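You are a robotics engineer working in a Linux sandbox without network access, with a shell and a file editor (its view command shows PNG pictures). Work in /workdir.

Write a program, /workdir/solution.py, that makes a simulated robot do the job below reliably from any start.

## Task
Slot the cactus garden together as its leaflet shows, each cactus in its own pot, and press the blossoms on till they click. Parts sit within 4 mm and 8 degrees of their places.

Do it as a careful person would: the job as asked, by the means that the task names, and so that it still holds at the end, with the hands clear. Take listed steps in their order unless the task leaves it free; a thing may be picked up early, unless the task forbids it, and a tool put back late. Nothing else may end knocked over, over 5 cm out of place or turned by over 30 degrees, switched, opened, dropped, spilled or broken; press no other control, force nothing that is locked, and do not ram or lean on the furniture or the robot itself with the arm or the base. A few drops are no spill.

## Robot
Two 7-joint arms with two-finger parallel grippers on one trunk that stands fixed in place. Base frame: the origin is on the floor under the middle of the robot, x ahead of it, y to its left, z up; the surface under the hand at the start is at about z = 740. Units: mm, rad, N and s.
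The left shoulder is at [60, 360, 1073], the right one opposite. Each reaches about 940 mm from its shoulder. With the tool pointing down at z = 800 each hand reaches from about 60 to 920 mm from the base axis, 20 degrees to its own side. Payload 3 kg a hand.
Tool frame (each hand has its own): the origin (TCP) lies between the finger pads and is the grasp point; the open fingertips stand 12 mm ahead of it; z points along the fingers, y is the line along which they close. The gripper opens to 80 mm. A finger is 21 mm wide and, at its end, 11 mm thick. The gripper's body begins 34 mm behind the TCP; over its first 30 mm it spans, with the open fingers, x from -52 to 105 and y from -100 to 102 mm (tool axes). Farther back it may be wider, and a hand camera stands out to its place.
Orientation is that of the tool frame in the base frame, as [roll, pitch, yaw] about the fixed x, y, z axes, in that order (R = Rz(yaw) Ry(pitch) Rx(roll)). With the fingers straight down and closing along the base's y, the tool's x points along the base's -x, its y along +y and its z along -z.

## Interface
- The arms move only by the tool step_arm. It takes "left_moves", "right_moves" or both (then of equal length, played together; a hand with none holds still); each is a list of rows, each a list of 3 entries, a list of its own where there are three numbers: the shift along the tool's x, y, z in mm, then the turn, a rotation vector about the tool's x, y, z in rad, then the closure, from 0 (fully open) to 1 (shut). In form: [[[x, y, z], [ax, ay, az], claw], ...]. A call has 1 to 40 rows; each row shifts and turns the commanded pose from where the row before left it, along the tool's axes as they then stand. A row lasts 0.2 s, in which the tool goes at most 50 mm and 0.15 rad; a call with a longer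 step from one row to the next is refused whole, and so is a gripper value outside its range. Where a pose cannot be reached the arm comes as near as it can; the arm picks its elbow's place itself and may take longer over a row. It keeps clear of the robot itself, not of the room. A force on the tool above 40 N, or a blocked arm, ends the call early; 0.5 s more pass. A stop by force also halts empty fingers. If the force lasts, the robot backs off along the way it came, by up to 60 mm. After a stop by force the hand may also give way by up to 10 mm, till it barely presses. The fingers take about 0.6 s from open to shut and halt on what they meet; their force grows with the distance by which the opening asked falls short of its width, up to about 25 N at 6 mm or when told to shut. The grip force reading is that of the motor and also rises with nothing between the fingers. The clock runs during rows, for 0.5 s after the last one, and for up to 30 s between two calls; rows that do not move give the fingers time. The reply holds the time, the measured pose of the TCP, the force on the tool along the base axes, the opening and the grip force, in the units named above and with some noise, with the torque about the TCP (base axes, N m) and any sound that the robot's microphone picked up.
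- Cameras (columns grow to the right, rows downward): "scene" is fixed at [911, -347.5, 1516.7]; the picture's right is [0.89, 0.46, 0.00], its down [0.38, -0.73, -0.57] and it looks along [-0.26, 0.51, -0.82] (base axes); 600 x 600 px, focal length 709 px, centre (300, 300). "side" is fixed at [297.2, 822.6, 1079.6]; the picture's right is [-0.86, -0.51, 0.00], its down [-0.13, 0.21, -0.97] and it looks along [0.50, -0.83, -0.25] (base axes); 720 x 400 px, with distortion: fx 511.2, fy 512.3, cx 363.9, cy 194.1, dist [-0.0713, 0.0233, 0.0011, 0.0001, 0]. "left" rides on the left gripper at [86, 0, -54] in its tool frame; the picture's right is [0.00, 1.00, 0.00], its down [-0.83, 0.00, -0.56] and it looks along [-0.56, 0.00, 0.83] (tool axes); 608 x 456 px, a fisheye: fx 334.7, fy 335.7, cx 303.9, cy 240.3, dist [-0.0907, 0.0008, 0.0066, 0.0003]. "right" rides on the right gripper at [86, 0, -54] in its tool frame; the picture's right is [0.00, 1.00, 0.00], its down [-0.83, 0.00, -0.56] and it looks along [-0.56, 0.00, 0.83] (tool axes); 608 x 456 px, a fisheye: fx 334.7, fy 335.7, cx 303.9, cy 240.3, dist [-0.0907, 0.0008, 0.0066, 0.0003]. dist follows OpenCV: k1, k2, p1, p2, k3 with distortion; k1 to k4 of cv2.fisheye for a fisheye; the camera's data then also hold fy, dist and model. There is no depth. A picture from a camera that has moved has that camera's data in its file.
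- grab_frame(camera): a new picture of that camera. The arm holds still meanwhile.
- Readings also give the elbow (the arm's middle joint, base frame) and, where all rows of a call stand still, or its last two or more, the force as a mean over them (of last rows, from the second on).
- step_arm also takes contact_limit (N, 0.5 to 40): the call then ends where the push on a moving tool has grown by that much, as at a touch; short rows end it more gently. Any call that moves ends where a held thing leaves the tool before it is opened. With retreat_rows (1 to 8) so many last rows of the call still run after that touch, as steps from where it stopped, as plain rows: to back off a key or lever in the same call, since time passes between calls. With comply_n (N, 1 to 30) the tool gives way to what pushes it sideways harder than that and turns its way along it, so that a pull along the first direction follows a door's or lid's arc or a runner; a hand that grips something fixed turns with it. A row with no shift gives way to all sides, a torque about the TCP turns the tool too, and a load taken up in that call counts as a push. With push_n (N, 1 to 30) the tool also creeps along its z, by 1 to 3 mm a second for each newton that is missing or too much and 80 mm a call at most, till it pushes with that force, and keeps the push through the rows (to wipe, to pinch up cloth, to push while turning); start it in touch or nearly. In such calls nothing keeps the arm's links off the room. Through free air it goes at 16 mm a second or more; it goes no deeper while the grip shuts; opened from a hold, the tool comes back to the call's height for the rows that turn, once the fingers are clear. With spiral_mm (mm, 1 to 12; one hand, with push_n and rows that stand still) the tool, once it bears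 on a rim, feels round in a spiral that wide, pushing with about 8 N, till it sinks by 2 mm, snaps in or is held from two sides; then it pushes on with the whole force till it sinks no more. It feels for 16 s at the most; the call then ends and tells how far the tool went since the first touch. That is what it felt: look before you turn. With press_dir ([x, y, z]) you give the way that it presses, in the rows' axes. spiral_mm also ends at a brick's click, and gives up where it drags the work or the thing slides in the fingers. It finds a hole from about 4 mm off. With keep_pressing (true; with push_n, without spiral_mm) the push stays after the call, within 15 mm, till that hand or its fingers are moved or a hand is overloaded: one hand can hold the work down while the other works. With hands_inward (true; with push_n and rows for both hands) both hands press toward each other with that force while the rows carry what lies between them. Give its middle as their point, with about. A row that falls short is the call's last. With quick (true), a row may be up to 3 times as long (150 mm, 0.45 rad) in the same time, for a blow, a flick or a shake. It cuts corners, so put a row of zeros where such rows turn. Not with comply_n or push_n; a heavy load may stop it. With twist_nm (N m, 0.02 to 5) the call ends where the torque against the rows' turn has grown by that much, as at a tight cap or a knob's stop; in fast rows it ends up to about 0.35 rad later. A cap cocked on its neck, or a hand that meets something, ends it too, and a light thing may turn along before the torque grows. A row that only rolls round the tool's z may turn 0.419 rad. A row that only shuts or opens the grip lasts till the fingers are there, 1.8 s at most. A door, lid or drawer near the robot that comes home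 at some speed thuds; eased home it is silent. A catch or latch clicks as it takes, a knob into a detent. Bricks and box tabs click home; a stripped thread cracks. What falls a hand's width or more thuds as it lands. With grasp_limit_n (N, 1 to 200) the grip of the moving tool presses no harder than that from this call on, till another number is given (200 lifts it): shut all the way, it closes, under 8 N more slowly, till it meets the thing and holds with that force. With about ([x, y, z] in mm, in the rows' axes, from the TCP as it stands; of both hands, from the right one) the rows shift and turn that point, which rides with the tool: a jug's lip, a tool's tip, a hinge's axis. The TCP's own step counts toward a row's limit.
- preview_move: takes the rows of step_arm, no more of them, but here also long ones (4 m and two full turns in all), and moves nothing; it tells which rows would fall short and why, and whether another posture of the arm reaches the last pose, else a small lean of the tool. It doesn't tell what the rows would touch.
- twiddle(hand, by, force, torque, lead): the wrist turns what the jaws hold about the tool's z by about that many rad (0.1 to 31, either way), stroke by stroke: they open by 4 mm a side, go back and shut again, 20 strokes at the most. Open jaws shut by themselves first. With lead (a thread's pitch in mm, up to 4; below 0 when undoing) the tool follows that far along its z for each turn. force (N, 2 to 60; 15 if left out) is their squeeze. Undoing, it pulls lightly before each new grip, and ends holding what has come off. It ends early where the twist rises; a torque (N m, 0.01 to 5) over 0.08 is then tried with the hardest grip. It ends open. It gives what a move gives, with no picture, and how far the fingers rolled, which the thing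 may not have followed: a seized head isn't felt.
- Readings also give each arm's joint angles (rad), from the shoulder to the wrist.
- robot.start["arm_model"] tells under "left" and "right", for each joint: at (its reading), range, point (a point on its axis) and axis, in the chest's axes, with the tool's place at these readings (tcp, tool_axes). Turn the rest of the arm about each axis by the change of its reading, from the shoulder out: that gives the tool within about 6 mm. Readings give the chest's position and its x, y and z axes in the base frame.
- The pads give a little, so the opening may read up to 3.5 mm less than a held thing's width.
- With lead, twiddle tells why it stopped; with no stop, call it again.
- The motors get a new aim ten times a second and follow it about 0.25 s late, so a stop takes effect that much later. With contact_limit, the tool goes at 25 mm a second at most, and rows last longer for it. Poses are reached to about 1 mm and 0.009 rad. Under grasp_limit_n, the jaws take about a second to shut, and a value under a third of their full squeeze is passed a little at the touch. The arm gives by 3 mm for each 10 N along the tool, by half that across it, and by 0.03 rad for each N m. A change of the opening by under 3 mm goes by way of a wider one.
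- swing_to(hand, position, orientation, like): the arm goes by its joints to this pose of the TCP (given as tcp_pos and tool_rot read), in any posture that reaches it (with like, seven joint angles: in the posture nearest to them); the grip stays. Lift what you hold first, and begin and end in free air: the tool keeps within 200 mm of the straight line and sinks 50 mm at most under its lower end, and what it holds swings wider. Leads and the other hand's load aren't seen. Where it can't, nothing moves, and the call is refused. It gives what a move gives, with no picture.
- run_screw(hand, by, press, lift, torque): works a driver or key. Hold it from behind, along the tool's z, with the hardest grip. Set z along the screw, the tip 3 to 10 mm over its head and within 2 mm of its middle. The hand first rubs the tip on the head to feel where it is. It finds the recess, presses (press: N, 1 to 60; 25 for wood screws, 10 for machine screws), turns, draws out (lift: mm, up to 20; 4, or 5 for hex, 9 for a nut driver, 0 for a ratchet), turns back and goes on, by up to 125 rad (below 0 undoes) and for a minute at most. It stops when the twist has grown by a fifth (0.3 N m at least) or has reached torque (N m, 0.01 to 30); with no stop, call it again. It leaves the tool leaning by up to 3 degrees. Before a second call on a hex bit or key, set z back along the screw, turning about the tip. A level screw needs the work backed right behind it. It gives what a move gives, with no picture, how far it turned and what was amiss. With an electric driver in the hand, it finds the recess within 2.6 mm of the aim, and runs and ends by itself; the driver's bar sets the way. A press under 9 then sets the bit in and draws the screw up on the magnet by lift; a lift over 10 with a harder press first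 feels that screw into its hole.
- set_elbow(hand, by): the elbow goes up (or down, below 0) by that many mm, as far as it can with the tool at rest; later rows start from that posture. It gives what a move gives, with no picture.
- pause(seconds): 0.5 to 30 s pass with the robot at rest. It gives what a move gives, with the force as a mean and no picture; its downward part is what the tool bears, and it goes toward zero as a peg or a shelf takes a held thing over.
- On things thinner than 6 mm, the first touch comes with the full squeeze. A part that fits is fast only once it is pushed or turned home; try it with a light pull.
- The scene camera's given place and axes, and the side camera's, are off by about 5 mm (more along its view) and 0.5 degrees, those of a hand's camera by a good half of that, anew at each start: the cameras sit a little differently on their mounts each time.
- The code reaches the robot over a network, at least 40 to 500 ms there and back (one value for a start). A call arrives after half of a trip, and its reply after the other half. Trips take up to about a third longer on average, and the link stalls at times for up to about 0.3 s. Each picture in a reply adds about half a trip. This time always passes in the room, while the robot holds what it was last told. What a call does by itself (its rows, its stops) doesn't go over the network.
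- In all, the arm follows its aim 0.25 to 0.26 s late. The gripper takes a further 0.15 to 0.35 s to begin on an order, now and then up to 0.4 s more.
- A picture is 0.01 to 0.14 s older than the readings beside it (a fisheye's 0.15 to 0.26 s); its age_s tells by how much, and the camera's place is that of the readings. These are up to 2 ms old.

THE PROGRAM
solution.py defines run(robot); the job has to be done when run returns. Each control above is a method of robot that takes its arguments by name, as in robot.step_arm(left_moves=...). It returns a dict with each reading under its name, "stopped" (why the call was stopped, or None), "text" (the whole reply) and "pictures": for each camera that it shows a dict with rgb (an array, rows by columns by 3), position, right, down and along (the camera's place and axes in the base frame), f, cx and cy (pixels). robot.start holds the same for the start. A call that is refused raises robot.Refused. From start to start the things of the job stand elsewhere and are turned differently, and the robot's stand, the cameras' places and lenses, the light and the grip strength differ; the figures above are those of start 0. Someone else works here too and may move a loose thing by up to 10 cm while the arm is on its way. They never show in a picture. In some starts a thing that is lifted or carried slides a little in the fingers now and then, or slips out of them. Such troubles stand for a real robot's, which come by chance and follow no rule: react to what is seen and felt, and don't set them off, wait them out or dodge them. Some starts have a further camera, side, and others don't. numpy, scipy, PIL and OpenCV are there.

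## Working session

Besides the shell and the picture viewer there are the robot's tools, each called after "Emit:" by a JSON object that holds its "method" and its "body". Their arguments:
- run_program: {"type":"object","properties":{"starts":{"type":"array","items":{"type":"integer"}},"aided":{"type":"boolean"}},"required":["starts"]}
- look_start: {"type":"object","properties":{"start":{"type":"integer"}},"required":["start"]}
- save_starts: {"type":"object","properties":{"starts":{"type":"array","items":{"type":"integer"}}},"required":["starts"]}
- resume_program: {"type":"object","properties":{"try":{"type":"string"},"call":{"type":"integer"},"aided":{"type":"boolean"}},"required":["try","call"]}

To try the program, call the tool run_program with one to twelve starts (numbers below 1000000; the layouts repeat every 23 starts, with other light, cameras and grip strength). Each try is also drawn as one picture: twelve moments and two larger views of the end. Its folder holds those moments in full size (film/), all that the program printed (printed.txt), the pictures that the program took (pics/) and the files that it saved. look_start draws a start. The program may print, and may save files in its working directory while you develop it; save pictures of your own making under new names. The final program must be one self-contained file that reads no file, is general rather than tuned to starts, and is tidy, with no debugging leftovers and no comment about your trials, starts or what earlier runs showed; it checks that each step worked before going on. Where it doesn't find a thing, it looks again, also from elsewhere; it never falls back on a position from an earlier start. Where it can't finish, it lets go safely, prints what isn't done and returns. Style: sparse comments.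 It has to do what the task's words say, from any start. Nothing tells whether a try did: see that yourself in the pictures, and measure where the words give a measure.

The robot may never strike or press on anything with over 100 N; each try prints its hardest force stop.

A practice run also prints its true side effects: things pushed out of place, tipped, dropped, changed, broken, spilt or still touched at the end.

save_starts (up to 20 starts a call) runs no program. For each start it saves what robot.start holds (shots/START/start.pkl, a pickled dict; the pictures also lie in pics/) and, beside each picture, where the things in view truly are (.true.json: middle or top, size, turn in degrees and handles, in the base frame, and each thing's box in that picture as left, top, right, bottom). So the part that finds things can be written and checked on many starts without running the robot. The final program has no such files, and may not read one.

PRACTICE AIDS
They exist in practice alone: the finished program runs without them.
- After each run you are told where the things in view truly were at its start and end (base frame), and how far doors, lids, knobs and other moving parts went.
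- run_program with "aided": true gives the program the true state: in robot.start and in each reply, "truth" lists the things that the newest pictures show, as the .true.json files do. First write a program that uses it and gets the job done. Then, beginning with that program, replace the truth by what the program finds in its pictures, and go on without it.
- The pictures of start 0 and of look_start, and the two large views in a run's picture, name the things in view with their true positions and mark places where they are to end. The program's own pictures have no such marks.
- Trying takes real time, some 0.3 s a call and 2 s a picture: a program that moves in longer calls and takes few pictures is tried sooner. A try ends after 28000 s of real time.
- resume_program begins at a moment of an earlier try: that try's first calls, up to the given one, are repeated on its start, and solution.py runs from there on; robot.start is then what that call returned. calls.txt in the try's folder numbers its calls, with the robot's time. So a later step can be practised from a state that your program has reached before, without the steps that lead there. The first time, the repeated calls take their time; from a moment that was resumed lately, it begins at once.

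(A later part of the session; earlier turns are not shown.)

```bash
cd /workdir; cat src/d_arm.py src/e_cell.py
```

```text
# ---------------------------------------------------------------- the arms

DOWN = turn("y", 180)
UPPER_ARM, FOREARM, HAND = np.array([(82.5, 0, 316), (-82.5, 0, 384), (-88, 0, 207)])


class Trouble(Exception):
    """Something went wrong that another attempt may mend."""


class Lost(Trouble):
    """Something went wrong for good."""


def raised(T, by):
    return shift(z=by) @ T


def camera_pose(data):
    T = shift(*data["position"])
    T[:3, :3] = Rotation.from_matrix(np.column_stack([data["right"], data["down"], data["along"]])).as_matrix()
    return T


def distance_to_boxes(points, boxes):
    if not len(points):
        return 100.0
    points = np.ascontiguousarray(points.T)
    outside = np.maximum(boxes[:, 0, :, None] - points, points - boxes[:, 1, :, None])
    deepest = outside.max(1).min()
    return deepest if deepest < 0 else np.sqrt((np.maximum(outside, 0) ** 2).sum(1).min())


def straight(A, B, step, turn_step=0.13):
    """Poses along the straight way from A to B."""
    d = between(A, B)
    n = int(max(np.linalg.norm(d[:3]) / step, np.linalg.norm(d[3:]) / turn_step)) + 1
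    return [A @ twist(d * (i + 1) / n) for i in range(n)]


def spin(axis, angles):
    """Rotation matrices about y (1) or z (2)."""
    R, i, j = np.zeros(np.shape(angles) + (3, 3)), (axis + 1) % 3, (axis + 2) % 3
    R[..., axis, axis], R[..., i, i], R[..., j, j] = 1, np.cos(angles), np.cos(angles)
    R[..., j, i], R[..., i, j] = np.sin(angles), -np.sin(angles)
    return R


class Joints:
    """An arm's kinematics. Angles count as in the left arm; times mirror they are this arm's readings."""

    def __init__(self, start, side):
        model = start["arm_model"][side]
        self.root = shift(*start["chest position"])
        self.root[:3, :3] = np.transpose(start["chest axes"])
        self.root = self.root @ shift(*model["point"][0])
        self.mirror = np.ones(7) if side == "left" else np.array([-1, 1, -1, 1, -1, 1, -1])
        self.limits, self.known = np.sort(np.transpose(model["range"]) * self.mirror, 0), {}
        self.limits[0, 3] = 0.65  # the arm is nearly straight there

    def frames(self, q):
        """The elbow, the wrist and the tool's pose."""
        R = self.root[:3, :3] @ spin(2, -q[0]) @ spin(1, q[1]) @ spin(2, -q[2])
        elbow = self.root[:3, 3] + R @ UPPER_ARM
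        R = R @ spin(1, q[3])
        wrist = elbow + R @ FOREARM
        R = R @ spin(2, -q[4]) @ spin(1, q[5])
        T = shift(*wrist + R @ HAND)
        T[:3, :3] = R @ spin(2, -q[6])
        return elbow, wrist, T

    def margin(self, q):
        return np.degrees(np.minimum(q - self.limits[0], self.limits[1] - q).min(-1))

    def solutions(self, T):
        """Joint angles that give the pose, for many angles of the last joint."""
        q7 = np.tile(np.linspace(*self.limits[:, 6], 200), 2)
        R = T[:3, :3] @ spin(2, q7)
        reach = T[:3, 3] @ R - HAND
        a, b = np.linalg.norm(UPPER_ARM), np.linalg.norm(FOREARM)
        with np.errstate(invalid="ignore"):
            q4 = np.arccos(((reach ** 2).sum(1) - a * a - b * b) / (2 * a * b)) + np.arccos(UPPER_ARM @ FOREARM / a / b)
            span = UPPER_ARM @ spin(1, q4) + FOREARM
            q5 = np.arcsin(reach[:, 1] / span[:, 0])
        q5[200:] = np.copysign(np.pi, q5[200:]) - q5[200:]
        q6 = np.arctan2(span[:, 0] * np.cos(q5), span[:, 2]) - np.arctan2(reach[:, 0], reach[:, 2])
        R = R @ spin(1, -q6) @ spin(2, q5) @ spin(1, -q4)
        side = -np.sign(R[:, 2, 0])
        q1, q3 = -np.arctan2(side * R[:, 1, 2], side * R[:, 0, 2]), np.arctan(R[:, 2, 1] / R[:, 2, 0])
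        return np.c_[q1, side * np.arccos(R[:, 2, 2].clip(-1, 1)), q3, q4, q5, q6, q7]

    def posture(self, T):
        """The angles for the pose with the elbow high and the joints far from their stops, or None."""
        key = T.round(2).tobytes()
            q = self.solutions(inv(self.root) @ T)
            q = q[(self.margin(q) > 2) & (np.abs(q[:, 2]) < 1.2)]
            cost = q[:, 2] ** 2 + (q[:, 4] / 2) ** 2 + 10 / np.minimum(self.margin(q), 30)
            self.known[key] = q[cost.argmin()] if len(q) else None

    def spheres(self, q):
        """Centres and radii that enclose the arm from the elbow on."""
        elbow, wrist, T = self.frames(q)
        hand = np.array([(0, y, -68, 48) for y in (-75, -38, 0, 38, 75)] + [
            (90, 0, -66, 32), (0, 45, -12, 30), (0, -45, -12, 30), (0, 0, -135, 62), (0, 0, -210, 75)])
        return np.vstack([np.c_[act(T, hand[:, :3]), hand[:, 3]], np.c_[np.linspace(wrist, elbow, 7), np.full(7, 75)]])


class Arm:
    def __init__(self, robot, side):
        self.robot, self.side, self.sign = robot, side, 1 if side == "left" else -1
        self.reply, self.joints = robot.start, Joints(robot.start, side)
        self.shoulder = self.joints.root[:3, 3]
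        self.opening, self.held, self.slip = self.width, None, Link(np.eye(4), spread(1, 1))
        self.clicked = False
        self.arrive(self.reading)
        first = robot.start["pictures"][side]
        self.mount = Link(inv(self.pose) @ camera_pose(first), spread(3, 0.5))
        self.white = white_point(first["rgb"])

    @property
    def pose(self):
        return self.link.pose

    @property
    def chain(self):
        return [self.link, self.slip]

    @property
    def reading(self):
        T = shift(*self.reply[self.side + "_tcp_pos"])
        T[:3, :3] = Rotation.from_euler("xyz", self.reply[self.side + "_tool_rot"]).as_matrix()
        return T

    @property
    def angles(self):
        return self.joints.mirror * self.reply[self.side + "_joint angles"]

    @property
    def width(self):
        return self.reply[self.side + "_gripper_width"]

    @property
    def force(self):
        return np.array(self.reply[self.side + "_force"])

    @property
    def boxes(self):
        return hand_boxes(self.width)

    def arrive(self, pose):
        self.link = Link(pose, spread(0.5, 0.15))

    def slack(self, T):
        """Degrees left to the nearest stop of a joint, or 0 out of reach."""
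        q = self.joints.posture(T)
        return 0 if q is None else self.joints.margin(q)

    def spheres(self, T=None):
        return self.joints.spheres(self.angles if T is None else self.joints.posture(T))

    def rows(self, poses):
        closure = float(np.clip(1 - self.opening / 80, 0, 1))
        steps = [between(A, B) for A, B in zip([self.pose] + poses, poses)]
        return {self.side + "_moves": [[d[:3].tolist(), d[3:].tolist(), closure] for d in steps]}

    def reaches(self, target):
        return "fall short" not in self.robot.preview_move(**self.rows(straight(self.pose, target, 15)))["text"]

    def run(self, poses, **options):
        """Plays the poses as rows. Returns whether the hand got to the last one."""
        for first in range(0, len(poses), 40):
            batch, start = poses[first:first + 40], self.pose
            self.reply = self.robot.step_arm(**self.rows(batch), **options)
            self.clicked |= "snap" in self.reply["text"] or "click" in self.reply["text"]
            if self.reply["stopped"] or "out of reach" in self.reply["text"]:
                on_line = "on the row's line" in (self.reply["stopped"] or "")
                way = [T for A, B in zip([start] + batch, batch) for T in straight(A, B, 0.3)]
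                nearest = min(way, key=lambda T: np.linalg.norm((T - self.reading)[:3, 3]))
                self.arrive(nearest if on_line else self.reading)
                return False
            self.settle(batch[-1], gap(start, batch[-1])[0])
        return True

    def settle(self, target, distance):
        """After a short move the commanded pose is more exact than the reading."""
        off, angle = gap(target, self.reading)
        trust = 0.3 * min(1, distance / 80) if off < 4 and angle < 1.2 else 0.6
        self.arrive(target @ twist(trust * between(target, self.reading)))

    def move(self, target, step=30, **options):
        pause = [] if "contact_limit" in options else [target] * 2
        return self.run(straight(self.pose, target, step) + pause, **options)

    def swing(self, target):
        """Goes there by the joints. Returns False if the robot won't."""
        try:
            self.reply = self.robot.swing_to(
                hand=self.side, position=target[:3, 3].tolist(),
                orientation=Rotation.from_matrix(target[:3, :3]).as_euler("xyz").tolist(),
                like=(self.joints.posture(target) * self.joints.mirror).tolist())
        except self.robot.Refused as e:
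            log("refused", str(e)[:200])
            return False
        if self.reply["stopped"]:
            self.arrive(self.reading)
            raise Trouble("the %s hand was stopped on its way: %s" % (self.side, self.reply["stopped"]))
        self.settle(target, 100)
        if np.abs(self.angles - self.joints.posture(target)).max() > 0.2 or gap(target, self.reading)[0] > 3.5: log("SWING", self.angles - self.joints.posture(target), gap(target, self.reading))
        return True

    def grip(self, opening, **options):
        self.opening = opening
        self.run([self.pose], **options)


# ---------------------------------------------------------------- the workplace

TABLE = 740.0
STANDING = np.r_[6, 6, 0.4, np.radians([0.3, 0.3, 6])]
LEANING = np.r_[6, 6, 0.6, np.radians([0.5, 3, 6])]
AT_REST = np.r_[2.5, 2.5, 0.4, np.radians([0.2, 0.2, 2])]
PLAY = np.r_[0.8, 0.8, 0.3, np.radians([0.5, 1.5, 1.5])]
RACKS = {"fence": "fence block", "broad": "broad rack", "sign": "broad rack", "pegged": "pegged rack", "blossom": "pegged rack"}
CACTI = {"round": "blue", "tall": "orange", "paddle": "cream"}


class Space:
    """Distances from the things on the table."""

    def __init__(self, things, table):
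        self.points, self.table, self.cells = np.vstack([act(t.pose, t.shape.hull) for t in things]), table, {}

    def room(self, T, boxes, most=30):
        low, high = boxes[:, 0].min(0) - most, boxes[:, 1].max(0) + most
        lowest = (boxes * T[2, :3]).min(1).sum(1).min() + T[2, 3]
        reach = T[:2, 3] + (np.sort(np.stack([low, high], -1) * T[:2, :3, None]).sum(1)).T
        key = (*np.floor(reach[0] / 40), *np.ceil(reach[1] / 40), np.floor((lowest - most) / 10))
        if key not in self.cells:
            inside = (self.points > np.r_[key[:2], key[4] / 4] * 40) & (self.points < np.r_[key[2:4], np.inf] * 40)
            self.cells[key] = self.points[inside.all(1)].T.copy()
        local = T[:3, :3].T @ (self.cells[key] - T[:3, 3:])
        near = local[:, ((local > low[:, None]) & (local < high[:, None])).all(0)]
        return min(distance_to_boxes(near.T, boxes), lowest - self.table, most)


def apart(a, b):
    return (np.linalg.norm(a[:, None, :3] - b[:, :3], axis=2) - a[:, None, 3] - b[:, 3]).min()


class Cell:
    """Both arms and what is known of the things round them."""

    def __init__(self, robot):
        self.robot = robot
        self.arms = [Arm(robot, "left"), Arm(robot, "right")]
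        self.things, self.table, self.wall = {}, TABLE, shift(2000)

    @property
    def scene(self):
        return list(self.things.values())

    def other(self, arm):
        return self.arms[arm is self.arms[0]]

    def space(self, *without):
        return Space([t for t in self.scene if t not in without and t.carrier not in self.arms], self.table)

    def wall_room(self, spheres):
        return -(act(inv(self.wall), spheres[:, :3])[:, 0] + spheres[:, 3]).max()

    def rest(self, arm):
        """A place for the idle hand, before its own shoulder or as near to that as the wall allows."""
        for angle in range(10, -60, -5):
            T = shift(*arm.shoulder) @ turn("z", angle * arm.sign) @ shift(370, 0, -60) @ DOWN
            if arm.slack(T) and self.wall_room(arm.spheres(T)) > 70:
                break
        return T

    def picture(self, arm, data=None):
        data = data or self.robot.grab_frame(camera=arm.side)["pictures"][arm.side]
        return Picture(data, [arm.link, arm.mount], arm.white, [(a.pose, a.boxes) for a in self.arms])

    def view(self, arm, target, azimuth, elevation, distance):
        """The hand's pose whose camera looks at the target from that direction."""
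        camera = (shift(*target) @ turn("z", azimuth) @ turn("y", 90 + elevation) @ turn("z", 90)
                  @ shift(z=-distance))
        return camera @ inv(arm.mount.pose)

    def routes(self, arm, goal):
        """Yields lists of poses that lead to the goal clear of the things and the other arm, low ones first."""
        space, spheres, boxes = self.space(), self.other(arm).spheres(), arm.boxes
        start, joints, checked = arm.pose, arm.joints, {}
        grip = inv(start) @ arm.held.pose if arm.held else None
        error = start - joints.frames(arm.angles)[2]

        def margins(q, T):
            room, own = space.room(T, boxes), joints.spheres(q)
            if arm.held:
                room = min(room, space.room(T @ grip, arm.held.shape.boxes))
                load = act(T @ grip, arm.held.shape.hull[::10])
                own = np.vstack([own, np.c_[load, np.zeros(len(load))]])
            return np.array([room, apart(own, spheres), self.wall_room(own)])

        def clear(A, B):
            a, b = arm.angles if A is start else joints.posture(A), joints.posture(B)
            if a is None or b is None:
                return False
            n = int(gap(A, B)[0] / 10 + np.abs(b - a).max() / 0.06) + 1
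            for f in np.random.default_rng(0).permutation(n) / n + 1 / n:
                q = a + f * (b - a)
                T = joints.frames(q)[2] + (A is start) * (1 - f) * error
                eased = [least + 0.15 * np.linalg.norm(T[:2, 3] - place) for place, least in tight]
                if (T[2, 3] < min(A[2, 3], B[2, 3]) - 40 or np.linalg.norm((T - A - f * (B - A))[:3, 3]) > 170
                        or (margins(q, T) < np.min(eased + [(15, 20, 30)], 0)).any()):
                    return False
            return True

        if not arm.slack(goal):
            return
        tight = [(T[:2, 3], margins(q, T) - 2) for q, T in ((arm.angles, start), (joints.posture(goal), goal))]
        options, rest = [[]], self.rest(arm)
        for pull, height in itertools.product((0, 80, 180), range(820, 1120, 20)):
            if height > min(start[2, 3], goal[2, 3]) + 10:
                ends = [shift(*unit((arm.shoulder - T[:3, 3]) * (1, 1, 0)) * pull) @ raised(T, max(0, height - T[2, 3]))
                        for T in (start, goal)]
                options += [ends[1:], ends[:1], ends] + [[ends[0], rest, ends[1]]] * (height > 1040)
        for option in options:
            way = [start] + [T for T in option if min(gap(T, start)[0], gap(T, goal)[0]) > 5] + [goal]
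            keys = [np.r_[A, B].tobytes() for A, B in zip(way, way[1:])]
            if all(checked[k] if k in checked else checked.setdefault(k, clear(A, B))
                   for k, A, B in zip(keys, way, way[1:])):
                yield way[1:]

    def travel(self, arm, goal):
        for skip in (0, 4, 12):
            way = next(itertools.islice(self.routes(arm, goal), skip, None), None)
            if way is None:
                break
            if all(arm.swing(T) for T in way):
                return True
        return False

    def park(self, arm):
        if gap(arm.pose, self.rest(arm))[0] > 20 and not self.travel(arm, self.rest(arm)):
            raise Trouble("the %s hand finds no way out" % arm.side)

    def look(self, arm, target, azimuth, elevation, distance):
        """A picture from about that direction, in a list that is empty if the arm can't get there."""
        T = self.view(arm, target, azimuth, elevation, distance)
        for _ in range(20):
            if arm.slack(T) < 8:
                T = shift(*unit((arm.shoulder - T[:3, 3]) * (1, 1, 0)) * 12) @ T
        T = raised(T, max(0, self.table + 175 - T[2, 3]))
        usable = arm.slack(T) >= 8 and min(self.space().room(T, arm.boxes), self.wall_room(arm.spheres(T))) > 25
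        return [self.picture(arm)] if usable and self.travel(arm, T) else []

    def fit(self, pictures, things, mounts=False):
        links = [t.carrier.slip if t.carrier in self.arms else t.link for t in things]
        hands = [p.chain[0] for p in pictures] + [t.carrier.link for t in things if t.carrier in self.arms]
        extra = list(dict.fromkeys(hands)) + [a.mount for a in self.arms if mounts]
        return refine(pictures, things, self.scene, links + extra)[:len(things)]

    def try_places(self, pictures, thing, places, sigma):
        """Fits the thing from each of the places; returns (quality, pose), the best first."""
        results = []
        others = [t for t in self.scene if t is not thing]
        for pose in places:
            thing.put(pose, sigma)
            if np.ptp(thing.shape.hull, axis=0).max() > 150:
                align(pictures, [thing], others + [thing], thing.link, sigma * (1.5, 1.5, 0.5, 0.1, 0.1, 0.4), 30)
            align(pictures, [thing], others + [thing], thing.link, sigma * 0.5)
            refine(pictures, [thing], others + [thing], [thing.link], (3, 2))
            colour = colour_match(pictures, thing.shape, thing.pose[None])[0]
            results.append((np.sqrt(max(colour, 0) * agreement(pictures, [thing], others + [thing])), thing.pose))
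        return sorted(results, key=lambda r: -r[0])

    def find(self, pictures, thing, centre, extent, rest, sigma=STANDING, least=0.25, turns=(0,)):
        """Searches the pictures for the thing round the centre and enters it where it's found."""
        centre = shift(*centre[:2, 3], self.table) @ turn("z", heading(centre))
        twins = [t.pose[:3, 3] for t in self.scene if t.shape is thing.shape and t is not thing]
        hits = [(T, score) for T, score in search(pictures, thing.shape, centre, extent, rest)
                if score > 0.1 and all(np.linalg.norm(T[:3, 3] - p) > 20 for p in twins)]
        places = [T @ turn("z", a) for T, score in hits for a in turns if score > 0.6 * hits[0][1]]
        before, carrier, spread_before = thing.pose, thing.carrier, thing.link.sigma
        results = self.try_places(pictures, thing, places, sigma)
        found = bool(results) and results[0][0] > least
        if not found or results[0][0] < 0.4: log("find", thing.name, [round(float(r[0]), 2) for r in results], results[0][1][:3, 3] if results else None)
        if found:
            thing.put(results[0][1])
            self.things[thing.name] = thing
        else:
            thing.put(before, spread_before, carrier)
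        return found
```

```bash
cd /workdir; cat src/f_survey.py src/g_jobs.py
```

```text
class Survey(Cell):
    # target (back, out), azimuth (outward), elevation, distance
    VIEWS = [((0, 40), -70, 55, 270), ((0, 0), -115, 62, 260), ((0, 40), 0, 78, 250),
             ((10, 110), -15, 38, 310), ((60, 200), 45, 58, 290), ((110, 270), 5, 72, 290),
             ((0, 120), 75, 45, 290)]

    def find_board(self):
        board = Thing("base", board_shape())
        pictures = [self.picture(a, self.robot.start["pictures"][a.side]) for a in self.arms]
        for attempt in range(4):
            if self.find(pictures, board, shift(650), (280, 550), np.eye(4), np.r_[8, 8, 3, STANDING[3:]]):
                break
            pictures = []
            for arm in self.arms:
                arm.move(shift(480 + 40 * attempt, arm.sign * (330 - 50 * attempt), 1100) @ DOWN)
                pictures.append(self.picture(arm))
        else:
            raise Trouble("the garden base is not to be seen")
        if board.pose[:2, 0] @ board.pose[:2, 3] < 0:
            board.link.set(board.pose @ turn("z", 180))
        self.find_leaflets(pictures, board)
        return board

    def find_leaflets(self, pictures, board):
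        """The leaflets stand in a row behind the base, with the wall right behind them."""
        along, up = spaced(-200, 200, 16), spaced(20, 130, 8)
        inside, outside = (np.vstack([lattice([d], along, [0]), lattice(up, [d - 210, 210 - d], [0])]) for d in (4, -5))
        garden, lean = shift(*board.pose[:2, 3], self.table + 4) @ turn("z", heading(board.pose)), turn("y", -60)
        rows = np.array([garden @ turn("z", a) @ shift(x) for a, x in lattice(spaced(-8, 8, 0.7), spaced(110, 190, 2))])
        row = rows[brighter(pictures, inside[:len(along)], outside[:len(along)], rows @ lean).argmax()]
        offsets = spaced(-800, 800, 3)
        poses = np.array([row @ shift(y=y) @ lean for y in offsets])
        score = brighter(pictures, inside, outside, poses)
        for i in range(2):
            best = score.argmax()
            log("leaflet", poses[best][:3, 3], heading(row), score[best])
            self.things["leaflet %d" % i] = Thing("leaflet", leaflet_shape(), poses[best])
            score[np.abs(offsets - offsets[best]) < 420] = -1
        self.wall = row @ shift(195)

    def survey(self):
        board, pictures = self.find_board(), []
        for arm in self.arms:
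            self.park(self.other(arm))
            for (back, out), azimuth, elevation, distance in self.VIEWS:
                target = act(board.pose, np.array([back, out * arm.sign, 16]))
                pictures += self.look(arm, target, heading(board.pose) + azimuth * arm.sign, elevation, distance)
        self.calibrate(pictures, board)
        self.find_leaflets(pictures, board)
        self.find_kit(pictures)
        self.fit(pictures, [t for t in self.scene if len(t.shape.edges)], mounts=True)
        self.table = board.pose[2, 3]
        for arm in self.arms:
            arm.mount.set(arm.mount.pose)
        for name, thing in self.things.items():
            rack = self.things.get(RACKS.get(name.split()[0])) if name not in RACKS.values() else None
            thing.put(thing.pose, PLAY if rack else AT_REST, rack)
        return pictures

    def calibrate(self, pictures, board):
        """Finds how the cameras sit on the hands, from the base seen in many ways."""
        board.link.sigma = np.r_[10, 10, 2, np.radians([0.1, 0.1, 5])]
        board.link.set(shift(*board.pose[:2, 3], TABLE) @ turn("z", heading(board.pose)))
        for arm in self.arms:
            own = [p for p in pictures if p.chain[1] is arm.mount]
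            align(own, [board], self.scene, board.link, np.r_[4, 4, 1, 1e-4, 1e-4, 0.01])
            align(own, [board], self.scene, arm.mount, spread(2.5, 0.3))
            links = [board.link, arm.mount] + [p.chain[0] for p in own]
            refine(own, [board], self.scene, links, (8, 6, 4, 2))
        self.fit(pictures, [board], mounts=True)
        self.table = board.pose[2, 3]
        turned = self.try_places(pictures, board, [board.pose, board.pose @ turn("z", 180)], STANDING)
        board.link.set(turned[0][1])

    def find_kit(self, pictures):
        garden = self.things["base"].pose
        level = np.eye(4)
        for name, size in (("fence block", (36, 230, 16)), ("broad rack", (210, 80, 22)),
                           ("pegged rack", (170, 116, 22))):
            self.find(pictures, Thing(name, block_shape(*size)), garden, (190, 400), level)
        self.find(pictures, Thing("fence", plate_shape("fence", "white", 10)), self.things["fence block"].pose, (5, 5), shift(z=6), LEANING)
        for kind, cactus in itertools.product(("broad", "pegged"), CACTI):
            name = kind + " " + cactus
            self.find(pictures, Thing(name, plate_shape(name, cactus, 24)), self.things[kind + " rack"].pose, (110, 60), shift(z=4), LEANING)
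        self.find(pictures, Thing("sign", plate_shape("sign", "yellow", 10)), self.things["broad rack"].pose, (110, 60), shift(z=12), LEANING)
        blossom = blossom_shape()
        for i in range(3):
            self.find(pictures, Thing("blossom %d" % i, blossom), self.things["pegged rack"].pose, (90, 70), shift(z=22), turns=(0, 30))
        for colour in POCKETS:
            self.find(pictures, Thing(colour + " pot", pot_shape(colour)), garden @ shift(50), (220, 450), level, turns=(0, 90))


# ---------------------------------------------------------------- the leaflet's steps

ACROSS = np.outer([0, 0.6, -0.6, 1.2, -1.2, 0.3, -0.3, 0.9, -0.9, 1.7, -1.7], X)
AROUND = 1.3 * np.array([(0, 0, 0), (1, 0, 0), (-1, 0, 0), (0, 1, 0), (0, -1, 0),
                         (1, 1, 0), (-1, -1, 0), (1, -1, 0), (-1, 1, 0)])
TILTS = (0, 8, -8, 15, -15, 22, -22, 30, -30)
SLOT_DEPTH, POCKET_DEPTH, POT_DEPTH, PEG = 10.0, 6.0, 26.0, 8.0
SEATED = ((np.eye(4), 0),)


class Job:
    """One part to be put in one place.

    seat: its pose on the host when done, but for the turns that leave it alike; depth: how far it slides in;
    grasps: hand poses on the part, each with the width between the pads and a cost;
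    endings: poses on the seat at which it may be let go, each with a cost;
    stops: jobs that set the part down on the way, for a better grasp."""

    def __init__(self, part, host, seat, depth, grasps, turns=(0, 180), endings=SEATED):
        self.part, self.host, self.seat, self.depth = part, host, seat, depth
        self.grasps, self.turns, self.endings = grasps, turns, endings
        self.stops, self.lead, self.clicks = [], None, False
        self.offsets = ACROSS if part.shape.mask is not None else AROUND


def grasps_on(part, height, width, yaws, tilts, cost=0.0):
    grasps = [(shift(z=height) @ turn("z", yaw) @ turn("y", tilt) @ DOWN, width, cost + abs(tilt) / 10)
              for yaw in yaws for tilt in tilts]
    return [g for g in grasps if distance_to_boxes(act(inv(g[0]), part.shape.hull), BODY) > 3]


def pot_grasps(yaws):
    """A pot may be gripped askew, near one end or just by its rim, if there's no room for better."""
    rim, grasps = border(octagon(*POT), 1), []
    for yaw, aside in lattice(yaws, (0, 9, -9)):
        skew, frame = abs((yaw + 45) % 90 - 45), turn("z", yaw) @ shift(aside)
        span = act(inv(frame), rim)
        span = span[np.abs(span[:, 0]) < 11, 1]
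        frame = frame @ shift(y=(span.max() + span.min()) / 2)
        for tilt, low in lattice(TILTS + (38, -38, 45, -45), (4, -1)) if skew < 23 or not aside else ():
            cost = abs(tilt) / 10 + abs(aside) / 5 + min(skew, 20) / 8 + 1.5 * (low < 0)
            grasps.append((frame @ shift(z=POT[2] - low) @ turn("y", tilt) @ DOWN, np.ptp(span), cost))
    return grasps


def height_of(thing):
    return thing.shape.boxes[:, 1, 2].max()


def fence_job(things):
    part, seat = things["fence"], shift(SLOT_OFFSET, 0, BOARD[2] - SLOT_DEPTH)
    job = Job(part, things["base"], seat, SLOT_DEPTH, grasps_on(part, 43, PLY, (90, -90), TILTS))
    job.lead = shift(y=-98) @ turn("x", 2) @ shift(y=98)
    return job


def pot_job(things, colour):
    seat, foot = shift(0, POCKETS[colour], BOARD[2] - POCKET_DEPTH), POT_FOOT[1] / 2
    endings = SEATED + tuple((shift(y=side * foot) @ turn("x", -side * roll) @ shift(y=-side * foot), 2 + roll / 3)
                             for roll in (5, 9, 13) for side in (1, -1))
    job = Job(things[colour + " pot"], things["base"], seat, POCKET_DEPTH, pot_grasps((0, 180)), endings=endings)
    places = [np.sign(POCKETS[colour]) * y for y in (68, 82)] if POCKETS[colour] else (0, 14, -14)
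    spots = [shift(-36, y, BOARD[2]) @ turn("z", a) for y in places for a in (0, 15, -15, 30, -30, 50, -50, 90)]
    grasps = pot_grasps(np.arange(0, 360, 7.5))
    job.stops = [Job(job.part, job.host, spot, 0, grasps) for spot in spots + [shift(94)]]
    return job


def broad_job(things, cactus):
    part = things["broad " + cactus]
    grasps = [g for below, cost in ((16, 0), (9, 1.5))
              for g in grasps_on(part, height_of(part) - below, PLY, (90, -90), TILTS, cost)]
    return Job(part, things[CACTI[cactus] + " pot"], shift(z=POT[2] - POT_DEPTH), POT_DEPTH, grasps)


def pegged_job(things, cactus):
    part, broad = things["pegged " + cactus], things["broad " + cactus]
    grasps = grasps_on(part, height_of(part) - 9, PLY, (90, -90), TILTS)
    endings = [(shift(z=early), early / 10) for early in (12, 15, 18, 21)]
    return Job(part, broad, turn("z", 90), height_of(broad), grasps, endings=endings)


def blossom_job(things, name, cactus):
    part, host = things[name], things["pegged " + cactus]
    grasps = grasps_on(part, 16, 22, range(30, 360, 60), TILTS) + grasps_on(part, 16, 25, range(0, 360, 60), TILTS, 2)
    job = Job(part, host, shift(z=height_of(host) - PEG) @ turn("z", 90), PEG, grasps, range(0, 360, 60))
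    job.clicks = True
    return job


def sign_job(things):
    """With the cacti in place there's room only for a slanting hand that holds the sign by its ends."""
    grasps = [(shift(z=28) @ turn("y", side * tilt) @ turn("z", yaw) @ DOWN, 66, tilt / 20)
              for tilt in range(30, 66, 2) for side in (1, -1) for yaw in (0, 180)]
    return Job(things["sign"], things["base"], shift(-SLOT_OFFSET, 0, BOARD[2] - SLOT_DEPTH), SLOT_DEPTH, grasps)


def leaflet_steps(things):
    return [[fence_job(things)], [pot_job(things, colour) for colour in POCKETS],
            [broad_job(things, cactus) for cactus in CACTI], [pegged_job(things, cactus) for cactus in CACTI],
            [blossom_job(things, "blossom %d" % i, cactus) for i, cactus in enumerate(CACTI)], [sign_job(things)]]


Plan = collections.namedtuple("Plan", "cost job arm grasp width seat ending", defaults=(None, None))
SPARE, STOPPING = 10.0, 6.0


def release_opening(plan):
    return min(80, plan.width + 8 + 1.3 * np.degrees(np.arccos(min(1, plan.ending[2, 2]))))


def rated(plans, rate, limit=np.inf, keep=1):
    """Adds rate(plan) to the plans' costs and returns the few cheapest."""
    best = []
    for plan in sorted(plans, key=lambda p: p.cost):
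        if plan.cost >= limit:
            break
        plan = plan._replace(cost=plan.cost + rate(plan))
        if plan.cost < limit:
            best = sorted(best + [plan], key=lambda p: p.cost)[:keep]
            limit = best[-1].cost if len(best) == keep else limit
    return best


class Planner:
    """Chooses hand, grasp and way of letting go for one part.

    later: the things as they will stand when the job's turn has come, if it hasn't yet."""

    def __init__(self, cell, job, later=None):
        self.cell, self.job, self.part, self.rooms = cell, job, job.part, {}
        self.now = cell.space(job.part)
        self.later = Space([t for t in later if t is not job.part], cell.table) if later else self.now
        arm = self.part.carrier
        self.held = [Plan(0, job, arm, inv(self.part.pose) @ arm.pose, arm.width + 1)] if arm in cell.arms else []

    def rating(self, space, arm, T, opening, rise):
        key = (space, T.round(2).tobytes(), opening)
        if key not in self.rooms:
            room, boxes = 12, hand_boxes(opening)
            for h in (0, 15, 40):
                room = min(room, space.room(raised(T, h), boxes, 12)) if room > -1.5 else room
            self.rooms[key] = room
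        room = self.rooms[key]
        slack = room > -1.5 and arm.slack(T) and min(arm.slack(T), arm.slack(raised(T, rise)))
        if not slack or self.cell.wall_room(arm.spheres(T)) < 15:
            return np.inf
        return (20 / room if room > 2 else 20 - 5 * room) + 20 / (min(slack, 25) + 3) - 2

    def picking(self, space, start):
        return lambda plan: self.rating(space, plan.arm, start @ plan.grasp, plan.width + SPARE, 60)

    def placing(self, space):
        host = self.job.host.pose
        return lambda plan: self.rating(space, plan.arm, host @ plan.seat @ plan.ending @ plan.grasp,
                                        release_opening(plan), plan.job.depth + 25)

    def holds(self, job):
        return [Plan(cost, job, arm, grasp, width) for arm in self.cell.arms for grasp, width, cost in job.grasps]

    def endings(self, job, holds, extra=0):
        ways = [(job.seat @ turn("z", angle), ending, cost) for angle in job.turns for ending, cost in job.endings]
        return [hold._replace(cost=hold.cost + cost + extra, job=job, seat=seat, ending=ending)
                for hold in holds for seat, ending, cost in ways]

    def vacant(self, job, room):
        """Whether a pot at the job's seat would keep that far from the other pots."""
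        others = [t for t in self.cell.scene if t is not self.part and t.name.endswith("pot")]
        return Space(others, -np.inf).room(job.host.pose @ job.seat, self.part.shape.boxes) > room

    def direct(self):
        """The best plan that takes the part straight to its place, in a list that may be empty."""
        job = self.job
        if job.stops and not self.vacant(job, 2) or self.held and self.later is not self.now:
            return []
        holds = self.held or rated(self.holds(job), self.picking(self.later, self.part.pose), keep=40)
        return rated(self.endings(job, holds), self.placing(self.later))

    def plan(self):
        """The direct plan, or one for setting the part down on the way where that's better; or None."""
        job, best = self.job, self.direct()
        limit = best[0].cost - STOPPING if best else np.inf
        if job.stops and limit > 2:
            holds = self.held or rated(self.holds(job.stops[0]), self.picking(self.now, self.part.pose), limit, 30)
            finals, options = rated(self.endings(job, self.holds(job)), self.placing(self.later), limit, 60), []
            for stop in job.stops:
                there = job.host.pose @ stop.seat
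                onward = holds and self.vacant(stop, 24) and rated(finals, self.picking(self.later, there), limit)
                options += self.endings(stop, holds, onward[0].cost) if onward else []
            best = [p._replace(cost=p.cost + STOPPING) for p in rated(options, self.placing(self.now), limit)] or best
        return best[0] if best else None


def easiest_order(cell, jobs):
    """The order of one step's jobs in which the parts are least in each other's way."""
    costs = {}
    for order in itertools.permutations(jobs):
        homes = [(job.part, job.part.link, job.part.carrier) for job in jobs]
        for i, job in enumerate(order):
            key = (job, frozenset(order[:i]))
            if key not in costs:
                costs[key] = min([plan.cost for plan in Planner(cell, job).direct()] + [30])
            job.part.link, job.part.carrier = Link(job.seat, PLAY), job.host
        for part, link, carrier in homes:
            part.link, part.carrier = link, carrier
    return min(itertools.permutations(jobs),
               key=lambda order: sum(costs[job, frozenset(order[:i])] ** 2 for i, job in enumerate(order)))
```

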